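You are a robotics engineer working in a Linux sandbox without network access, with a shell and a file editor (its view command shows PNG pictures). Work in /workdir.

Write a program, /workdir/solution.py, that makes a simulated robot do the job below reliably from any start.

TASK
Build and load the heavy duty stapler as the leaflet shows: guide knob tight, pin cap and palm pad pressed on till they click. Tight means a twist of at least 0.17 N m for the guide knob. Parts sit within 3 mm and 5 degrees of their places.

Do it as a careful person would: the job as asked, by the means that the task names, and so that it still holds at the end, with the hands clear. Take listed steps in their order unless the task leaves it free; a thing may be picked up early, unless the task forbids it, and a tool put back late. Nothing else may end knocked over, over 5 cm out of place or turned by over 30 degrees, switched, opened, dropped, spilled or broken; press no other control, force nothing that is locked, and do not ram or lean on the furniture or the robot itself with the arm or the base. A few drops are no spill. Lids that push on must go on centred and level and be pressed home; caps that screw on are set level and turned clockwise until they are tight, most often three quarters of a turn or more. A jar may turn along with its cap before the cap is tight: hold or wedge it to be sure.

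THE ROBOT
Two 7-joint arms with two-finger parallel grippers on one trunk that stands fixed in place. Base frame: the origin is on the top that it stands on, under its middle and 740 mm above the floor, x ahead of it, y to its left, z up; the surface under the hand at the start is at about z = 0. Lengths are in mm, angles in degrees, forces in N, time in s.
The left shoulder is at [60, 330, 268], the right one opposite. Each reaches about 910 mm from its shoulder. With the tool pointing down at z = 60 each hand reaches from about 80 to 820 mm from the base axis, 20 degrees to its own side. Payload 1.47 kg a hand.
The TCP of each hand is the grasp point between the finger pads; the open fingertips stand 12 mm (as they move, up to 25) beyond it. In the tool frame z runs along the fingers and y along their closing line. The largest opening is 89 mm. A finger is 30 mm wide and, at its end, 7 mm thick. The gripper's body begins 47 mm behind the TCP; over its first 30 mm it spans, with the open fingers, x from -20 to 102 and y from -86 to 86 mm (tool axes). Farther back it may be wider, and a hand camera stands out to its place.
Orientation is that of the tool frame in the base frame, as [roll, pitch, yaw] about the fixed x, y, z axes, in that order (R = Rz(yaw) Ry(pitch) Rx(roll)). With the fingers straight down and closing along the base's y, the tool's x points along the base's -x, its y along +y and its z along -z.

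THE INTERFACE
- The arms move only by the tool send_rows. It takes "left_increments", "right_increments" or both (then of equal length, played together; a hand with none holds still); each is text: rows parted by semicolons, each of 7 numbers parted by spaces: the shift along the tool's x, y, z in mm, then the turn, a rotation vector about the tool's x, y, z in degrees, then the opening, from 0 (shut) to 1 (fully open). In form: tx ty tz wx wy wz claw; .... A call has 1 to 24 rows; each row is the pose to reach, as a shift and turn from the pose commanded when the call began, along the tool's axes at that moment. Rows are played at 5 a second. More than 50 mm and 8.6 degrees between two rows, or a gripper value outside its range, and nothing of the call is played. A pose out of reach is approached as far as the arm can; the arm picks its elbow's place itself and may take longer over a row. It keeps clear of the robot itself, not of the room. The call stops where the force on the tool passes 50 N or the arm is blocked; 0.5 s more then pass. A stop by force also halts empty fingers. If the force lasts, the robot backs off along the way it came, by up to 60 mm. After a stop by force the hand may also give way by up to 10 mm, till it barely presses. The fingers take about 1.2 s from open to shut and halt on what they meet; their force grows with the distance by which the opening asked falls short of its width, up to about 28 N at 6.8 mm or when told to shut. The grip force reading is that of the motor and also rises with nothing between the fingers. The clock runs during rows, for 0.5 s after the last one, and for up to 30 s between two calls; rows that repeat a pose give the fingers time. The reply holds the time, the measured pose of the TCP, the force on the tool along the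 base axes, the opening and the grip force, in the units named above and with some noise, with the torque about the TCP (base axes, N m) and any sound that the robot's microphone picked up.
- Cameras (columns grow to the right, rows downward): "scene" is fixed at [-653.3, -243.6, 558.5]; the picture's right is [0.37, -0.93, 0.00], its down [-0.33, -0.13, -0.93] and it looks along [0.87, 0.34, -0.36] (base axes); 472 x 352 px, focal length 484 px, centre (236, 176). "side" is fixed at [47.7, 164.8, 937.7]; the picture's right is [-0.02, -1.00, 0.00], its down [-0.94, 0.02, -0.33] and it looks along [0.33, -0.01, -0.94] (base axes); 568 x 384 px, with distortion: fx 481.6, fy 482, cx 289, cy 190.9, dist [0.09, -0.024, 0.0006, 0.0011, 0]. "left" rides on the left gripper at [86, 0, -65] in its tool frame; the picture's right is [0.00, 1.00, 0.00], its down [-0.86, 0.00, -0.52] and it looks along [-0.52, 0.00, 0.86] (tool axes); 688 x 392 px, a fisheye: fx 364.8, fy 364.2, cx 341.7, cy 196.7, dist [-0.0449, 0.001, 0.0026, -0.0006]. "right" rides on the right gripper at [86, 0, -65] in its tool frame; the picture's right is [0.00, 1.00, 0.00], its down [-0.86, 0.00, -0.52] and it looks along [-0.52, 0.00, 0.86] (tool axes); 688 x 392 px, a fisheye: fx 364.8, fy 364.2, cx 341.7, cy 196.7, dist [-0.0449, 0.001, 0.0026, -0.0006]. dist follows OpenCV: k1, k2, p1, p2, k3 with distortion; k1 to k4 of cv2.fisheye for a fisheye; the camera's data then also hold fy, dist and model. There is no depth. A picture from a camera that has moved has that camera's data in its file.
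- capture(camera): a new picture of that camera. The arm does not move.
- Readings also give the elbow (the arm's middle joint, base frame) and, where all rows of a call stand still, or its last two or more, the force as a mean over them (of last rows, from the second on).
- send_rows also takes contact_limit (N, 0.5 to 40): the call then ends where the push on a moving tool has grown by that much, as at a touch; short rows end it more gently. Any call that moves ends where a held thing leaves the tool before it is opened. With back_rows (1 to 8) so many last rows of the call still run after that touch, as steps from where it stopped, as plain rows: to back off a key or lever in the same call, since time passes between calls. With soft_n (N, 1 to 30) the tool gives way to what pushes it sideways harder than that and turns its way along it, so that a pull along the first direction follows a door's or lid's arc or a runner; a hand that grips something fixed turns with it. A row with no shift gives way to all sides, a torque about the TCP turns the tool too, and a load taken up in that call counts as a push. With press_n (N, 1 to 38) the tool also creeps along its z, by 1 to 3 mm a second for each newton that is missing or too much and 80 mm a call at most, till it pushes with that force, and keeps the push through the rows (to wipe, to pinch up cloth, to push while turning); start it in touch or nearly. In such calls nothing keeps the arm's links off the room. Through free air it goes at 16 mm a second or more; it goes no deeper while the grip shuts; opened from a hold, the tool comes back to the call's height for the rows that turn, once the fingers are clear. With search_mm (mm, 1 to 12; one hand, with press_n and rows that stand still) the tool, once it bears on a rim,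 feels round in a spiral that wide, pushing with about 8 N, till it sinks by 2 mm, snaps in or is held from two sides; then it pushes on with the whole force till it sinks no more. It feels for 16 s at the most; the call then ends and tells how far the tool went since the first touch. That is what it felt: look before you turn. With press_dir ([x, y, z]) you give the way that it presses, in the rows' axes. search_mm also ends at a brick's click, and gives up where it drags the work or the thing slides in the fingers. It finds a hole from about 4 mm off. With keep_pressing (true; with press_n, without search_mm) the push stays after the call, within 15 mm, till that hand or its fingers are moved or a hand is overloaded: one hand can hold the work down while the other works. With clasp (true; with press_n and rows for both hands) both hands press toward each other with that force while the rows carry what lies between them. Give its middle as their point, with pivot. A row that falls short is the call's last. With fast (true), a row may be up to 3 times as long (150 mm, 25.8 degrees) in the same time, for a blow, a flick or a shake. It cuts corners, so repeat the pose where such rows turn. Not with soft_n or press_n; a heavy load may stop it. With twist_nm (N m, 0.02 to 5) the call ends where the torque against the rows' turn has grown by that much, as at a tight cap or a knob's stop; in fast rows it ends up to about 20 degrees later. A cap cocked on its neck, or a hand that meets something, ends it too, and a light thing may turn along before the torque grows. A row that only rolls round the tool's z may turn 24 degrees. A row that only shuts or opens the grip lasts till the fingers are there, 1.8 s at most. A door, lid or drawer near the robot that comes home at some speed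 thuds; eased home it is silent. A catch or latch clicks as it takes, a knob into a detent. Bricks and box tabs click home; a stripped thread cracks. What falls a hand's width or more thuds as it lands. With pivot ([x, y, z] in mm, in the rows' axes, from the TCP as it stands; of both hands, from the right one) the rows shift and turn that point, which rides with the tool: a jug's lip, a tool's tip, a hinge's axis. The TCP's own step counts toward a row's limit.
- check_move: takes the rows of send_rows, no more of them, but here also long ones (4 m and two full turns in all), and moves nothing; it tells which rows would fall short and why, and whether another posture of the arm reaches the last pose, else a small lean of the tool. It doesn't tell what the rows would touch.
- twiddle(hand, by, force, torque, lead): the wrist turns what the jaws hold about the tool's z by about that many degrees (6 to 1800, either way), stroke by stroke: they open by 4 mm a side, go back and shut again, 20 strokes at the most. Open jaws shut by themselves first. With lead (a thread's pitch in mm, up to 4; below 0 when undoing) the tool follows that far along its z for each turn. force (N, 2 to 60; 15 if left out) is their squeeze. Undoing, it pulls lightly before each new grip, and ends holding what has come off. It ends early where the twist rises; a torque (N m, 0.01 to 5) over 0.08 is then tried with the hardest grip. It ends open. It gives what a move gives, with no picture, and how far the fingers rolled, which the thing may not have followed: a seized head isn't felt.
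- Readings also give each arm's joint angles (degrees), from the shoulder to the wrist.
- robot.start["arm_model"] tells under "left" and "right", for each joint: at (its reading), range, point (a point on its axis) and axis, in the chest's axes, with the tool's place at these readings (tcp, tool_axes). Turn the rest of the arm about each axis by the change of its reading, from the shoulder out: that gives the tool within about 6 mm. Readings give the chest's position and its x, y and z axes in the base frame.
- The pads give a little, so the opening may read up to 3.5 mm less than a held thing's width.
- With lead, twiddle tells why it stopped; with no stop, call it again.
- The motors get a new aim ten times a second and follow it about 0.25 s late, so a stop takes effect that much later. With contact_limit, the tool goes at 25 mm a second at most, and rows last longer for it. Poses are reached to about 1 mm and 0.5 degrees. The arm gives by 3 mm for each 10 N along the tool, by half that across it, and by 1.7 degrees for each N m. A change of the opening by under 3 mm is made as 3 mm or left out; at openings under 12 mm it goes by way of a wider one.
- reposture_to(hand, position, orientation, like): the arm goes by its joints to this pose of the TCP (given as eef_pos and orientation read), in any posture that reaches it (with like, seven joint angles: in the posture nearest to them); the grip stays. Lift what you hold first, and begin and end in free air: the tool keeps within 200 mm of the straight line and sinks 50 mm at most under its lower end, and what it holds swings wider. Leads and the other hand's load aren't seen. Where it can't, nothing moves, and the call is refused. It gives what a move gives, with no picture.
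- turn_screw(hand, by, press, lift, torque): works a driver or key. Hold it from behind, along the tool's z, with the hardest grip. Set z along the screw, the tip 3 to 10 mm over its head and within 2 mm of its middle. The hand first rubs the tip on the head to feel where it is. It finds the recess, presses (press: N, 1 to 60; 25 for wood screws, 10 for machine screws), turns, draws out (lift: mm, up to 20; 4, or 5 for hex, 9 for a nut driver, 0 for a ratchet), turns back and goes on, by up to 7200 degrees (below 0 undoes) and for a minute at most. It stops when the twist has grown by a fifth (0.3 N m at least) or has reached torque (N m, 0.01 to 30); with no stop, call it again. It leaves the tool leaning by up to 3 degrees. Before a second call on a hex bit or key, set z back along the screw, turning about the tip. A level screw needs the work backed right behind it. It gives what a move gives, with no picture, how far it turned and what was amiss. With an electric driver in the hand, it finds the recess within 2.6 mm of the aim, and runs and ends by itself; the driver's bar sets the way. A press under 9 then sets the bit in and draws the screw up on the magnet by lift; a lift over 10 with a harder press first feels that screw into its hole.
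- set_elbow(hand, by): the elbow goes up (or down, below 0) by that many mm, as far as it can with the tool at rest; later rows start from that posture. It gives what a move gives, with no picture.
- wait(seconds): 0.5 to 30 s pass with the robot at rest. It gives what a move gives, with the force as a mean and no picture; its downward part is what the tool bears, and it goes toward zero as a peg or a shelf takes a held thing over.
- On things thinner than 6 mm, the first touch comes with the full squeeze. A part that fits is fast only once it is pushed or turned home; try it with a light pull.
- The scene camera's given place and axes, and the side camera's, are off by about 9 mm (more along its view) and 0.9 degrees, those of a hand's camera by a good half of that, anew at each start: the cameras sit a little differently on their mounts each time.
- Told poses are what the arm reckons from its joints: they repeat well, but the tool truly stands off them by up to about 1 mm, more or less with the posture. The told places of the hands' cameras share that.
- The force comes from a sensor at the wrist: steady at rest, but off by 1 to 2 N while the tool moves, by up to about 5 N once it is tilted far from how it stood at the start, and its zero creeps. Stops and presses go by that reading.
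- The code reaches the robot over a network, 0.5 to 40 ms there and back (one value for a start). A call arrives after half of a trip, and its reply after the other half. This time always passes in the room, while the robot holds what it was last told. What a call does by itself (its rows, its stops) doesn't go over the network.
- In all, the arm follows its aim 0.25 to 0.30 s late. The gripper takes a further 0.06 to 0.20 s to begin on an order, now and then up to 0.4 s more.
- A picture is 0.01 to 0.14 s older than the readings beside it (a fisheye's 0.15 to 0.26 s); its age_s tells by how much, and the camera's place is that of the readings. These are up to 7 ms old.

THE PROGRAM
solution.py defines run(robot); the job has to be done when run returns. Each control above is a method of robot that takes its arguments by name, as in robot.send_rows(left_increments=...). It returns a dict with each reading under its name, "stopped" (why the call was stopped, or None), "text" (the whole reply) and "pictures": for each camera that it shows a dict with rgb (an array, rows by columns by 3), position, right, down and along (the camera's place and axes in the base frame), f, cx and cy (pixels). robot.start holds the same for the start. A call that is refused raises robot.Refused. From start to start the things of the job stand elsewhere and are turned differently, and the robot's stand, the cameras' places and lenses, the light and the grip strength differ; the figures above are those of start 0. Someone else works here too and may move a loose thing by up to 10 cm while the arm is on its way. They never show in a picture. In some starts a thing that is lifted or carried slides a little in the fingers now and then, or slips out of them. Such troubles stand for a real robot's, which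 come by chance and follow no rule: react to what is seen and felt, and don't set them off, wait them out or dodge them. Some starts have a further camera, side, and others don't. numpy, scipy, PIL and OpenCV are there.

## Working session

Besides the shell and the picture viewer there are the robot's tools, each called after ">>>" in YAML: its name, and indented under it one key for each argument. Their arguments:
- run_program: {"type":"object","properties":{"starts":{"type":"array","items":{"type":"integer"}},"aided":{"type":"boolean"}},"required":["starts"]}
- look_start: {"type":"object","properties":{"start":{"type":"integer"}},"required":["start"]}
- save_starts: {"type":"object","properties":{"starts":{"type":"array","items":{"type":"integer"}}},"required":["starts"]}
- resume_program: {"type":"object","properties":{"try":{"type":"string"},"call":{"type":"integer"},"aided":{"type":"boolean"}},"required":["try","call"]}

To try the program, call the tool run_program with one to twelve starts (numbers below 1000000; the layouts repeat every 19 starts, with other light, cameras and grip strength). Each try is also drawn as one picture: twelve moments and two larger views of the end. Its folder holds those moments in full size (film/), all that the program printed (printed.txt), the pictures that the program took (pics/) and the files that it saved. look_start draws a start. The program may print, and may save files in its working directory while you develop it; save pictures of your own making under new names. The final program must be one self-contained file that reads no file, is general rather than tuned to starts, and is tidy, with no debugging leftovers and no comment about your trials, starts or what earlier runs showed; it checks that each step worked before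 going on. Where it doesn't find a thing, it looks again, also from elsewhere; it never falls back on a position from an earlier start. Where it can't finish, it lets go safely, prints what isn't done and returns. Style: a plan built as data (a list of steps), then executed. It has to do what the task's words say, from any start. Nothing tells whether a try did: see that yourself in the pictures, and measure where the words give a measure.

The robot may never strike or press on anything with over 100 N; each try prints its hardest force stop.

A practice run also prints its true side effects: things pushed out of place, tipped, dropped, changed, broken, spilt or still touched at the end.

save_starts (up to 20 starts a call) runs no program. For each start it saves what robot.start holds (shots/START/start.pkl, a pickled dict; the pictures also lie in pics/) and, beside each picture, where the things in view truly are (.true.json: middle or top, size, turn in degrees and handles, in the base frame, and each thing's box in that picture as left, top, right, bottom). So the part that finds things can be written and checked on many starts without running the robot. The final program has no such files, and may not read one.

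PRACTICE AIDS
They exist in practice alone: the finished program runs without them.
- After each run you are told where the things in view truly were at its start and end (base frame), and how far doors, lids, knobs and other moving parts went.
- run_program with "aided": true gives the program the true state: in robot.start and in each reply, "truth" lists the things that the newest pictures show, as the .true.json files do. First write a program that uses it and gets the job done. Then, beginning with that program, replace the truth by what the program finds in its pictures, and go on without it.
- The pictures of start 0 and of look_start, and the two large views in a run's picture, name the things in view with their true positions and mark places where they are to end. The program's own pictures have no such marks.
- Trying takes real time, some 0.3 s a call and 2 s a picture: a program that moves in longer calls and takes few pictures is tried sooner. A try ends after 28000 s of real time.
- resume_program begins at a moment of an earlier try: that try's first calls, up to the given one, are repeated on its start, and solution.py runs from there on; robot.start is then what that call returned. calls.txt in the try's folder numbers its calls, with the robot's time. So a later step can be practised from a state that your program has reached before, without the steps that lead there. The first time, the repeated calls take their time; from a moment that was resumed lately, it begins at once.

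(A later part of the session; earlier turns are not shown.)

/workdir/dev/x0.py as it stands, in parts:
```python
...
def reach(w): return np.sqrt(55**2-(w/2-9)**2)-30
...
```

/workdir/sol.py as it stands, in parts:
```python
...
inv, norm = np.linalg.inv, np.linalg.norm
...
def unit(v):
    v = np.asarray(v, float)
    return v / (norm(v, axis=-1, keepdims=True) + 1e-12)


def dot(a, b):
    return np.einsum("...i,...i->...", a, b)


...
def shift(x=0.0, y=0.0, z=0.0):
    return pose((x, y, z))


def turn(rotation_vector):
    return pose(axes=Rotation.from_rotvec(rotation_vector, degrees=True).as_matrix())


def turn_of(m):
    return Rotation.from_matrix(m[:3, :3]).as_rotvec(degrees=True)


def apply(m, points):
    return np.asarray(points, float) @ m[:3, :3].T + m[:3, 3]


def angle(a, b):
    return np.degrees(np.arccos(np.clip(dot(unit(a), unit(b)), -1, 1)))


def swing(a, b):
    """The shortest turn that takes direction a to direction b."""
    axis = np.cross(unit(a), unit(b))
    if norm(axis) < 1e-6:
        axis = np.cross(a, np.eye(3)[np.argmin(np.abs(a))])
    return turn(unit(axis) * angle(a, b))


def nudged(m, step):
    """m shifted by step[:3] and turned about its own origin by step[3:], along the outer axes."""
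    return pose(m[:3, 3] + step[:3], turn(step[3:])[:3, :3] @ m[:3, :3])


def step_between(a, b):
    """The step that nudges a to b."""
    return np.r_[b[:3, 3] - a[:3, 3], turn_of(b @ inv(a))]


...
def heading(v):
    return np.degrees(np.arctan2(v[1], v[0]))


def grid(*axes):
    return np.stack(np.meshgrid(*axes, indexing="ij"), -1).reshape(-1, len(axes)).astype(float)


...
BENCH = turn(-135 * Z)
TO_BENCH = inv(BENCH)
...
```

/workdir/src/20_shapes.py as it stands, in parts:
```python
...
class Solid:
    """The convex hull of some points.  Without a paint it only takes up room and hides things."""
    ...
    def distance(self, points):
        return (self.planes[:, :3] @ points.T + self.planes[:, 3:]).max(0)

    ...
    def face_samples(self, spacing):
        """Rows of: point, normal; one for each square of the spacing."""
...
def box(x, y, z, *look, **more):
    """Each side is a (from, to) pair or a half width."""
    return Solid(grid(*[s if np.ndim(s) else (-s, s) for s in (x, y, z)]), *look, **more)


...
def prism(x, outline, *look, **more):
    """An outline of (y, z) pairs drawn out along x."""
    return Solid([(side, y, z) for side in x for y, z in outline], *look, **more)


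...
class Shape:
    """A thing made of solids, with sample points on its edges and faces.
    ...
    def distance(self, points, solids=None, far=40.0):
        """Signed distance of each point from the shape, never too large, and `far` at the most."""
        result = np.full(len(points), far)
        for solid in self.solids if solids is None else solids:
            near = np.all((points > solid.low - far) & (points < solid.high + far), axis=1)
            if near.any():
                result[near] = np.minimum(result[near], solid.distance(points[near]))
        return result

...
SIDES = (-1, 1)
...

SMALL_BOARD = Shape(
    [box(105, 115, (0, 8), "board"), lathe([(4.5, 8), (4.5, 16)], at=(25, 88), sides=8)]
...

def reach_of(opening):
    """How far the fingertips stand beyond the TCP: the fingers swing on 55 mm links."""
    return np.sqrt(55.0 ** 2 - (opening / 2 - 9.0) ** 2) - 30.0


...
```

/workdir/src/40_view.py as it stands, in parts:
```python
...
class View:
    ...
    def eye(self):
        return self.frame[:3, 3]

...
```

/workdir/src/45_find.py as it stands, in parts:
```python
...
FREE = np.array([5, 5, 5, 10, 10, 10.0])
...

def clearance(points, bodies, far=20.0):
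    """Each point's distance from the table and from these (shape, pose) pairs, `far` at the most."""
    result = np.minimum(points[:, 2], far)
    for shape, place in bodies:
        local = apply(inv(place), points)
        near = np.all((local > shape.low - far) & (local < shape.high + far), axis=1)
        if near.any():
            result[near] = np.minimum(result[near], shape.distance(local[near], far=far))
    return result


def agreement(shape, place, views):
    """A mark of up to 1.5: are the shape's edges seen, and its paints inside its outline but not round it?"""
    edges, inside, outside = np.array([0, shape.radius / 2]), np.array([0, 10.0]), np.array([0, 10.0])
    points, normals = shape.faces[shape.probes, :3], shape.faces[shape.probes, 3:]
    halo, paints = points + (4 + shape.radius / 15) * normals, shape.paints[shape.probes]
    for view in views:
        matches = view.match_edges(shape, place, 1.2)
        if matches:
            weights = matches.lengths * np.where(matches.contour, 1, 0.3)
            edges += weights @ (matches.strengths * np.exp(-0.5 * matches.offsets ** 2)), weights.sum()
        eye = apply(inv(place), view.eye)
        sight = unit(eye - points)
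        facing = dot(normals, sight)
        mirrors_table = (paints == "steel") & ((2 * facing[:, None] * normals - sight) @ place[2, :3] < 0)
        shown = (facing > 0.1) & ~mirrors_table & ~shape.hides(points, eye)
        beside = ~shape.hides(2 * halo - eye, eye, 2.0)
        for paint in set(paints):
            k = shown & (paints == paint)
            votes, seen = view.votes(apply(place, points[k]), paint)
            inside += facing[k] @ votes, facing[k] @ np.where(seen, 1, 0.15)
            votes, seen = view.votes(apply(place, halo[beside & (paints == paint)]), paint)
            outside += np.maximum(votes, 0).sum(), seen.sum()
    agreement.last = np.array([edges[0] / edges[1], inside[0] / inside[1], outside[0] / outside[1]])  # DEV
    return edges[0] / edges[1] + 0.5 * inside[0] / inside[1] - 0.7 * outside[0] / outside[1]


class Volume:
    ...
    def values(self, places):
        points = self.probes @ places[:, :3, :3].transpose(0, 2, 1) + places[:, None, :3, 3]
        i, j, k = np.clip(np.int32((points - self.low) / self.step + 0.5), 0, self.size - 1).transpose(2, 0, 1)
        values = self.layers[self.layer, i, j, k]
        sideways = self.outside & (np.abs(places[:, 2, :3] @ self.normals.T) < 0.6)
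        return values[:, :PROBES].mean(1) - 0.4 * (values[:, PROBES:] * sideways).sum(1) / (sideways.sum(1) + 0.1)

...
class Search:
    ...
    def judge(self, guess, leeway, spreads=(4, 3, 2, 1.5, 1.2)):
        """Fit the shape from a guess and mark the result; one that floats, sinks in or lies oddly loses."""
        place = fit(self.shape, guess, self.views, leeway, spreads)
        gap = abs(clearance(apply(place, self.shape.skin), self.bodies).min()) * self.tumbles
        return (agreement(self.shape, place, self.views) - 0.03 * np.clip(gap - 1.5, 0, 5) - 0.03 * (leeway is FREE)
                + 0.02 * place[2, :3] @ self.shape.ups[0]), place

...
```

```bash
cd /workdir; cat >> src/20_shapes.py <<'E'

@lru_cache(maxsize=None)
def hand_skin(narrowest, widest):
    """Points round the room that the hand needs while its fingers move between two openings."""
    tips = reach_of(np.linspace(narrowest, widest, 5))
    tip, root, inner, outer = tips.max(), tips.min() - 38, narrowest / 2 + 1.5, widest / 2 + 2
    fine = [Solid([(x * a, s * y, z) for x in SIDES for a, y, z in corners]) for s in SIDES for corners in (
        [(a, y, z) for a, z in ((14.5, tip), (17.5, tip - 3), (17.5, root)) for y in (inner, outer + 7)],
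        [(10, outer, tip - 7), (10, outer + 12, tip - 7), (10, outer + 15, tip - 14), (10, outer + 15, root)])]
    coarse = [prism((-20, 20), [(s * (inner + 2), tip - 36), (s * (outer + 19), tip - 36), (s * (outer + 55), -35),
                                (s * (outer + 55), -80), (s * inner, -80)]) for s in SIDES]
    coarse += [box((-28, 40), 56, (-80, -45)), box(45, 58, (-250, -80)), box((-68, 0), 26, (-130, -80)),
               box((68, 121), 22, (-110, -60)), box((30, 90), 18, (-138, -90))]
    return np.vstack([solid.face_samples(spacing)[:, :3] for solids, spacing in ((fine, 4), (coarse, 14))
                      for solid in solids] + [solid.frame for solid in fine + coarse])

E
python3 - <<'E'
s=open('/workdir/src/20_shapes.py').read()
s=s.replace('''SMALL_BOARD = Shape(''','''WALL = Shape([box(800, (100, 140), (0, 800))], spacing=100.0)

SMALL_BOARD = Shape(''')
s=s.replace('''

def reach_of(''','''

def clearance(points, bodies, far=20.0):
    """Each point's distance from the table and from these (shape, pose) pairs, `far` at the most."""
    result = np.minimum(points[:, 2], far)
    for shape, place in bodies:
        local = apply(inv(place), points)
        near = np.all((local > shape.low - far) & (local < shape.high + far), axis=1)
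        if near.any():
            result[near] = np.minimum(result[near], shape.distance(local[near], far=far))
    return result


def reach_of(''')
s=s.replace('result = np.full(len(points), far)','result = np.full(len(points), far, float)')
open('/workdir/src/20_shapes.py','w').write(s)
s=open('/workdir/src/45_find.py').read()
a=s.index('def clearance('); b=s.index('def agreement('); s=s[:a]+s[b:]
s=s.replace('0.03 * (leeway is FREE)','0.06 * (leeway is FREE)')
open('/workdir/src/45_find.py','w').write(s)
E
cat > src/30_hand.py <<'E'

# ---------------------------------------------------------------- arms and hands

OPEN = 89.0


class Trouble(Exception):
    """Something went otherwise than planned."""


def downward(facing, lean=0.0):
    """The tool pointing down with its camera on the side of that heading, then leaning so that the camera rises."""
    return turn((facing - 180) * Z) @ turn((180 + lean) * Y)


def raised(place, height):
    return shift(z=max(0.0, height - place[2, 3])) @ place


class Arm:
    """The kinematics of one arm."""

    def __init__(self, start, name):
        model = start["arm_model"][name]
        chest = TO_BENCH @ pose(start["chest position"])
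        self.zero, self.limits = np.array(model["at"]), np.transpose(model["range"])
        self.points, self.axes = apply(chest, model["point"]), unit(model["axis"]) @ chest[:3, :3].T
        self.tool = chest @ pose(model["tcp"], Rotation.from_matrix(np.transpose(model["tool_axes"])).as_matrix())

    def chain(self, joints):
        """The tool's pose at these joint angles, and a point and the axis of each joint."""
        turns = Rotation.from_rotvec(self.axes * (joints - self.zero)[:, None], degrees=True).as_matrix()
        links = np.array(list(itertools.accumulate((pose(p - r @ p, r) for p, r in zip(self.points, turns)), np.matmul)))
        return (links[-1] @ self.tool, dot(links[:, :3, :3], self.points[:, None]) + links[:, :3, 3],
                dot(links[:, :3, :3], self.axes[:, None]))

    def solve(self, goal, joints, upright=0.0):
        """Joint angles for a pose, from these on; `upright` draws the elbow up.  None if it is out of reach."""
        for k in range(60):
            tool, points, axes = self.chain(joints)
            error = step_between(tool, goal) * np.repeat([0.2, 1], 3)
            pull = (np.clip(joints, self.limits[0] + 8, self.limits[1] - 8) - joints
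                    - upright * joints[2] * np.eye(7)[2]) * (k < 45)
            jacobian = np.c_[0.2 * np.radians(np.cross(axes, tool[:3, 3] - points)), axes]
            step = pull + jacobian @ np.linalg.solve(jacobian.T @ jacobian + 1e-4 * np.eye(6), error - pull @ jacobian)
            if norm(error) < 0.02 and norm(step) < 0.2:
                return joints
            joints = np.clip(joints + step / max(1, np.abs(step).max() / 25), self.limits[0] + 3, self.limits[1] - 3)
        return None

    def posture(self, goal):
        """Joint angles for a pose with the elbow up and the wrist well within its range, or None."""
        swivel = heading(apply(BENCH, apply(goal, -250 * Z) - self.points[0])) * self.axes[0, 2]
        seed = np.array([swivel, 0, 0, 110, 0, 70, 0.0])
        tool, _, axes = self.chain(seed)
        roll = ((heading(goal[:3, 1]) - heading(tool[:3, 1])) * axes[6, 2] + 180) % 360 - 180
        for seed[6] in (roll, -roll)[:1 + (abs(roll) > 120)]:
            joints = self.solve(goal, seed.copy(), upright=0.3)
            if joints is not None and abs(joints[6]) < 155 and abs(joints[2]) < 45 and joints[5] > 5:
                return joints
        return None

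    def clear(self, joints, bodies):
        """Whether forearm and wrist keep off these bodies."""
        points = self.chain(joints)[1]
        return clearance(np.linspace(points[[3, 5]], points[[5, 6]], 6).reshape(-1, 3), bodies, 85).min() >= 85


class Hand:
    """One hand.  Both hands share the robot's latest readings."""

    def __init__(self, robot, name, readings):
        self.robot, self.name, self.readings = robot, name, readings
        self.arm = Arm(readings, name)
        self.opening, self.tare = OPEN, np.zeros(6)
        self.held_width = None

    @property
    def pose(self):
        axes = Rotation.from_euler("xyz", self.readings[self.name + "_orientation"], degrees=True).as_matrix()
        return TO_BENCH @ pose(self.readings[self.name + "_eef_pos"], axes)

    @property
    def joints(self):
        return np.array(self.readings[self.name + "_joint angles"], float)

    @property
    def width(self):
        return self.readings[self.name + "_gripper_width"]

    @property
    def wrench(self):
        """Force and torque on the tool since it was last weighed."""
        force = self.readings.get(self.name + "_mean force", self.readings[self.name + "_ft_force"])
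        return apply(TO_BENCH, [force, self.readings[self.name + "_torque"]]).ravel() - self.tare

    def call(self, control, **arguments):
        try:
            reply = getattr(self.robot, control)(**arguments)
        except self.robot.Refused as refusal:
            raise Trouble(f"{control} was refused: {refusal}") from None
        self.readings.clear()
        self.readings.update(reply)
        if self.held_width and self.width < self.held_width - 4:
            self.held_width = None
            raise Trouble("it slipped out of the fingers")

    def rows(self, steps, origin):
        """The argument of send_rows for these steps, which are along the bench's axes."""
        rows = (np.r_[step[:3] @ origin[:3, :3], step[3:] @ origin[:3, :3], self.opening / OPEN] for step in steps)
        return {self.name + "_increments": ";".join(" ".join(f"{v:.3f}" for v in row) for row in rows)}

    def send(self, **arguments):
        """Play rows; tells whether they ran to their end rather than to a touch or twist that was asked for."""
        self.call("send_rows", **arguments)
        if self.readings["stopped"] and not {"contact_limit", "twist_nm"} & set(arguments):
            raise Trouble(f"the {self.name} hand was stopped: {self.readings['stopped']}")
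        return not self.readings["stopped"]

    def nudge(self, *steps, **limits):
        return self.send(**self.rows(steps, self.pose), **limits)

    def move(self, *goals, pace=20, **limits):
        """Go through these poses in straight lines, by `pace` mm a row at the most."""
        path = [self.pose]
        for goal in goals:
            start, step = path[-1], step_between(path[-1], goal)
            count = int(max(norm(step[:3]) / pace, norm(step[3:]) / 8)) + 1
            path += [nudged(start, step * (k + 1) / count) for k in range(count)]
        path += path[-1:] * 2
        return all(self.send(**self.rows([step_between(path[k], p) for p in path[k + 1:k + 25]], path[k]), **limits)
                   for k in range(0, len(path) - 1, 24))

    def grip(self, opening):
        self.opening, self.held_width = min(opening, OPEN), None
        self.nudge(np.zeros(6))

    def weigh(self):
        self.call("wait", seconds=0.6)
        self.tare = self.tare + self.wrench

    def reposture(self, goal, joints):
        goal = BENCH @ goal
        self.call("reposture_to", hand=self.name, position=goal[:3, 3].tolist(), like=joints.tolist(),
                  orientation=Rotation.from_matrix(goal[:3, :3]).as_euler("xyz", degrees=True).tolist())

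    def travel(self, goal, bodies, load=None):
        """Go to a pose in free air, no higher over the bodies than needed.  load: points of a held thing."""
        width = round(self.width)
        points = np.vstack([hand_skin(width, width)[::2]] + ([] if load is None else [load]))
        for height in range(0, 420, 20):
            start, end = raised(self.pose, height), raised(goal, height)
            if 0 < height < min(start[2, 3], end[2, 3]):
                continue
            first, last = self.arm.solve(start, self.joints), self.arm.posture(end)
            if first is None or last is None:
                continue
            sweep = np.abs(last - first).max()
            by_joints = load is None and sweep > 25
            margin = 55 if by_joints else 20 if sweep > 12 else 8
            path = [self.arm.chain(joints)[0] for joints in np.linspace(first, last, int(sweep / 3) + 2)]
            if clearance(np.vstack([apply(p, points) for p in path]), bodies, margin).min() < margin:
                continue
            if by_joints:
                if start[2, 3] > self.pose[2, 3]:
                    self.move(start, pace=30)
                self.reposture(end, last)
                self.call("wait", seconds=0.5)
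                return self.move(goal) if end[2, 3] > goal[2, 3] else None
            return self.move(start, *path[1:-1], end, goal, pace=25)
        raise Trouble("there is no free way for the hand")


def press(pushes, most, done=lambda: False):
    """Let each hand push along its direction, ever harder up to `most`, till done; it gives way sideways.

    With `most` at zero the hands ease off instead.  Tells whether it was done.
    """
    held = {hand: hand.pose for hand in pushes}
    lead, patience = next(iter(pushes)), 3 if most else 1
    for _ in range(60):
        loads = [-hand.wrench[:3] @ way for hand, way in pushes.items()]
        wanted = max(min(min(loads) + 5, most), min(loads) - 10)
        misses = {hand: hand.wrench[:3] + wanted * way for hand, way in pushes.items()}
        patience -= wanted == most and max(map(norm, misses.values())) < 2.5
        if patience <= 0:
            break
        rows = {}
        for hand, miss in misses.items():
            rows |= hand.rows([np.r_[0.28 * miss, 0.6 * turn_of(held[hand] @ inv(hand.pose))]] * 3, hand.pose)
        lead.send(**rows)
        if done():
            return True
    return False

E
cat > src/50_grasp.py <<'E'

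# ---------------------------------------------------------------- choosing a grasp

@dataclass
class Pinch:
    """A way to take a part: the fingers close along `across` on its `width`, round `point`.

    depths: how far the fingertips may pass the point.  slides: how far the fingers' middle may lie beside it.
    The first of each is the best.
    """
    point: tuple
    across: np.ndarray
    width: float
    depths: tuple
    slides: tuple = (0, -5, 5, -10, 10)

    def tools(self, ahead):
        """Each tool pose in the part's frame, with its angle from the direction `ahead` and its cost."""
        for side, roll, (i, depth), (j, slide) in itertools.product(
                SIDES, range(-170, 181, 10), enumerate(self.depths), enumerate(self.slides)):
            along = apply(turn(roll * self.across), ahead)
            beside = np.cross(self.across, along)
            place = self.point + (depth - reach_of(self.width)) * along + slide * beside
            yield pose(place, np.c_[side * beside, side * self.across, along]), roll, 6 * i + 4 * j


@dataclass
class Grasp:
    """How to take a part: the tool's pose in the part's frame, and the part's pose where it is let go."""
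    cost: float
    tool: np.ndarray
    goal: np.ndarray
    width: float
    opening: float


def way_out(tool):
    """The steepest direction in which open fingers slide off what is between them."""
    return unit(Z - tool[2, 1] * tool[:3, 1])


def awkwardness(tools, points):
    """A cost for each tool pose: for its lean, and a high one where it brings these of its points to the table."""
    lean = angle(tools[:, :3, 2], -Z)
    low = (tools[:, 2, :3] @ points.T).min(1) + tools[:, 2, 3]
    return lean ** 2 / 100 + 4 * (tools[:, 0, 0] - tools[:, 1, 0] + 1.5) + 1000 * ((low < 1) | (lean > 72))


class Planner:
    """Chooses how to take a part from its place so that the hand is free both there and where it lets go."""

    def __init__(self, arm, shape, place, bodies):
        self.arm, self.shape, self.place, self.bodies = arm, shape, place, bodies
        self.twins = shape.twins[::10 if len(shape.twins) > 10 else 1]

    def free(self, part, tool, width, opening):
        points = apply(tool, hand_skin(width, opening))
        points = np.vstack([points + back * way_out(tool) for back in (0, 15, 35)])
        if clearance(points, [*self.bodies, (self.shape, part)], 1.0).min() < 1:
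            return False
        postures = (self.arm.posture(shift(z=up) @ tool) for up in (0, 100))
        return all(joints is not None and self.arm.clear(joints, self.bodies) for joints in postures)

    def easiest(self, parts, costs, tool, width, gaps):
        """The cheapest of a part's poses at which the hand is free: its cost, its index and the opening."""
        for cost, k, gap in sorted((cost + 15 * i, k, gap) for k, cost in enumerate(costs) for i, gap in enumerate(gaps)):
            if cost < 1000 and self.free(parts[k], parts[k] @ tool, width, min(OPEN, width + gap)):
                return cost, k, min(OPEN, width + gap)
        return np.inf, None, None

    def best(self, pinches, ahead, goals, goal_costs=0.0, rolls=(-180, 180)):
        """The best grasp by which the part can be brought to one of these poses, or None."""
        sources, options, best = self.place @ self.twins, [], None
        for rank, pinch in enumerate(pinches):
            hull = Solid(hand_skin(pinch.width, pinch.width)).corners
            for tool, roll, cost in pinch.tools(ahead):
                if rolls[0] <= roll <= rolls[1]:
                    here, there = awkwardness(sources @ tool, hull), awkwardness(goals @ tool, hull) + goal_costs
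                    options.append((cost + 10 * rank, here, there, tool, pinch.width))
        options.sort(key=lambda option: option[0] + option[1].min() + option[2].min())
        for cost, here, there, tool, width in options:
            if cost + here.min() + there.min() > (best.cost - 3 if best else 1000):
                break
            here, i, opening = self.easiest(sources, here, tool, width, (14, 7))
            there, j, _ = self.easiest(goals, there if opening else [], tool, width, (6,))
            if cost + here + there < (best.cost if best else 1000):
                best = Grasp(cost + here + there, self.twins[i] @ tool, goals[j] @ inv(self.twins[i]), width, opening)
        return best

    def free_spot(self):
        """A spot on the table near the part with room round it."""
        spots = grid(np.arange(-760, -440, 20), np.arange(-80, 260, 20), [4])
        room = np.min([shape.distance(apply(inv(place), spots), far=self.shape.radius + 70)
                       for shape, place in self.bodies], axis=0)
        return spots[np.argmax(room - 0.05 * norm(spots - self.place[:3, 3], axis=1))] * (1, 1, 0)

    def to_table(self, pinches, ahead):
        """The best grasp by which the part can be set on the table the right way up, or else nearer to that."""
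        spot, goals, costs = self.free_spot(), [], []
        upright = self.shape.ups[0]
        now = angle(self.place[:3, :3] @ self.twins[:, :3, :3] @ upright, Z).min()
        for up in self.shape.ups:
            if angle(up, upright) <= max(1, now - 40):
                for lean, axis, facing in itertools.product((0, -12, 12), (X, Y), range(0, 360, 30)):
                    lie = turn(facing * Z) @ turn(lean * axis) @ swing(up, Z)
                    goals.append(pose(spot - apply(lie, self.shape.corners)[:, 2].min() * Z) @ lie)
                    costs.append(2 * angle(up, upright) + 3 * abs(lean))
        return self.best(pinches, ahead, np.array(goals), np.array(costs))

E
```

```text
(no output)
```

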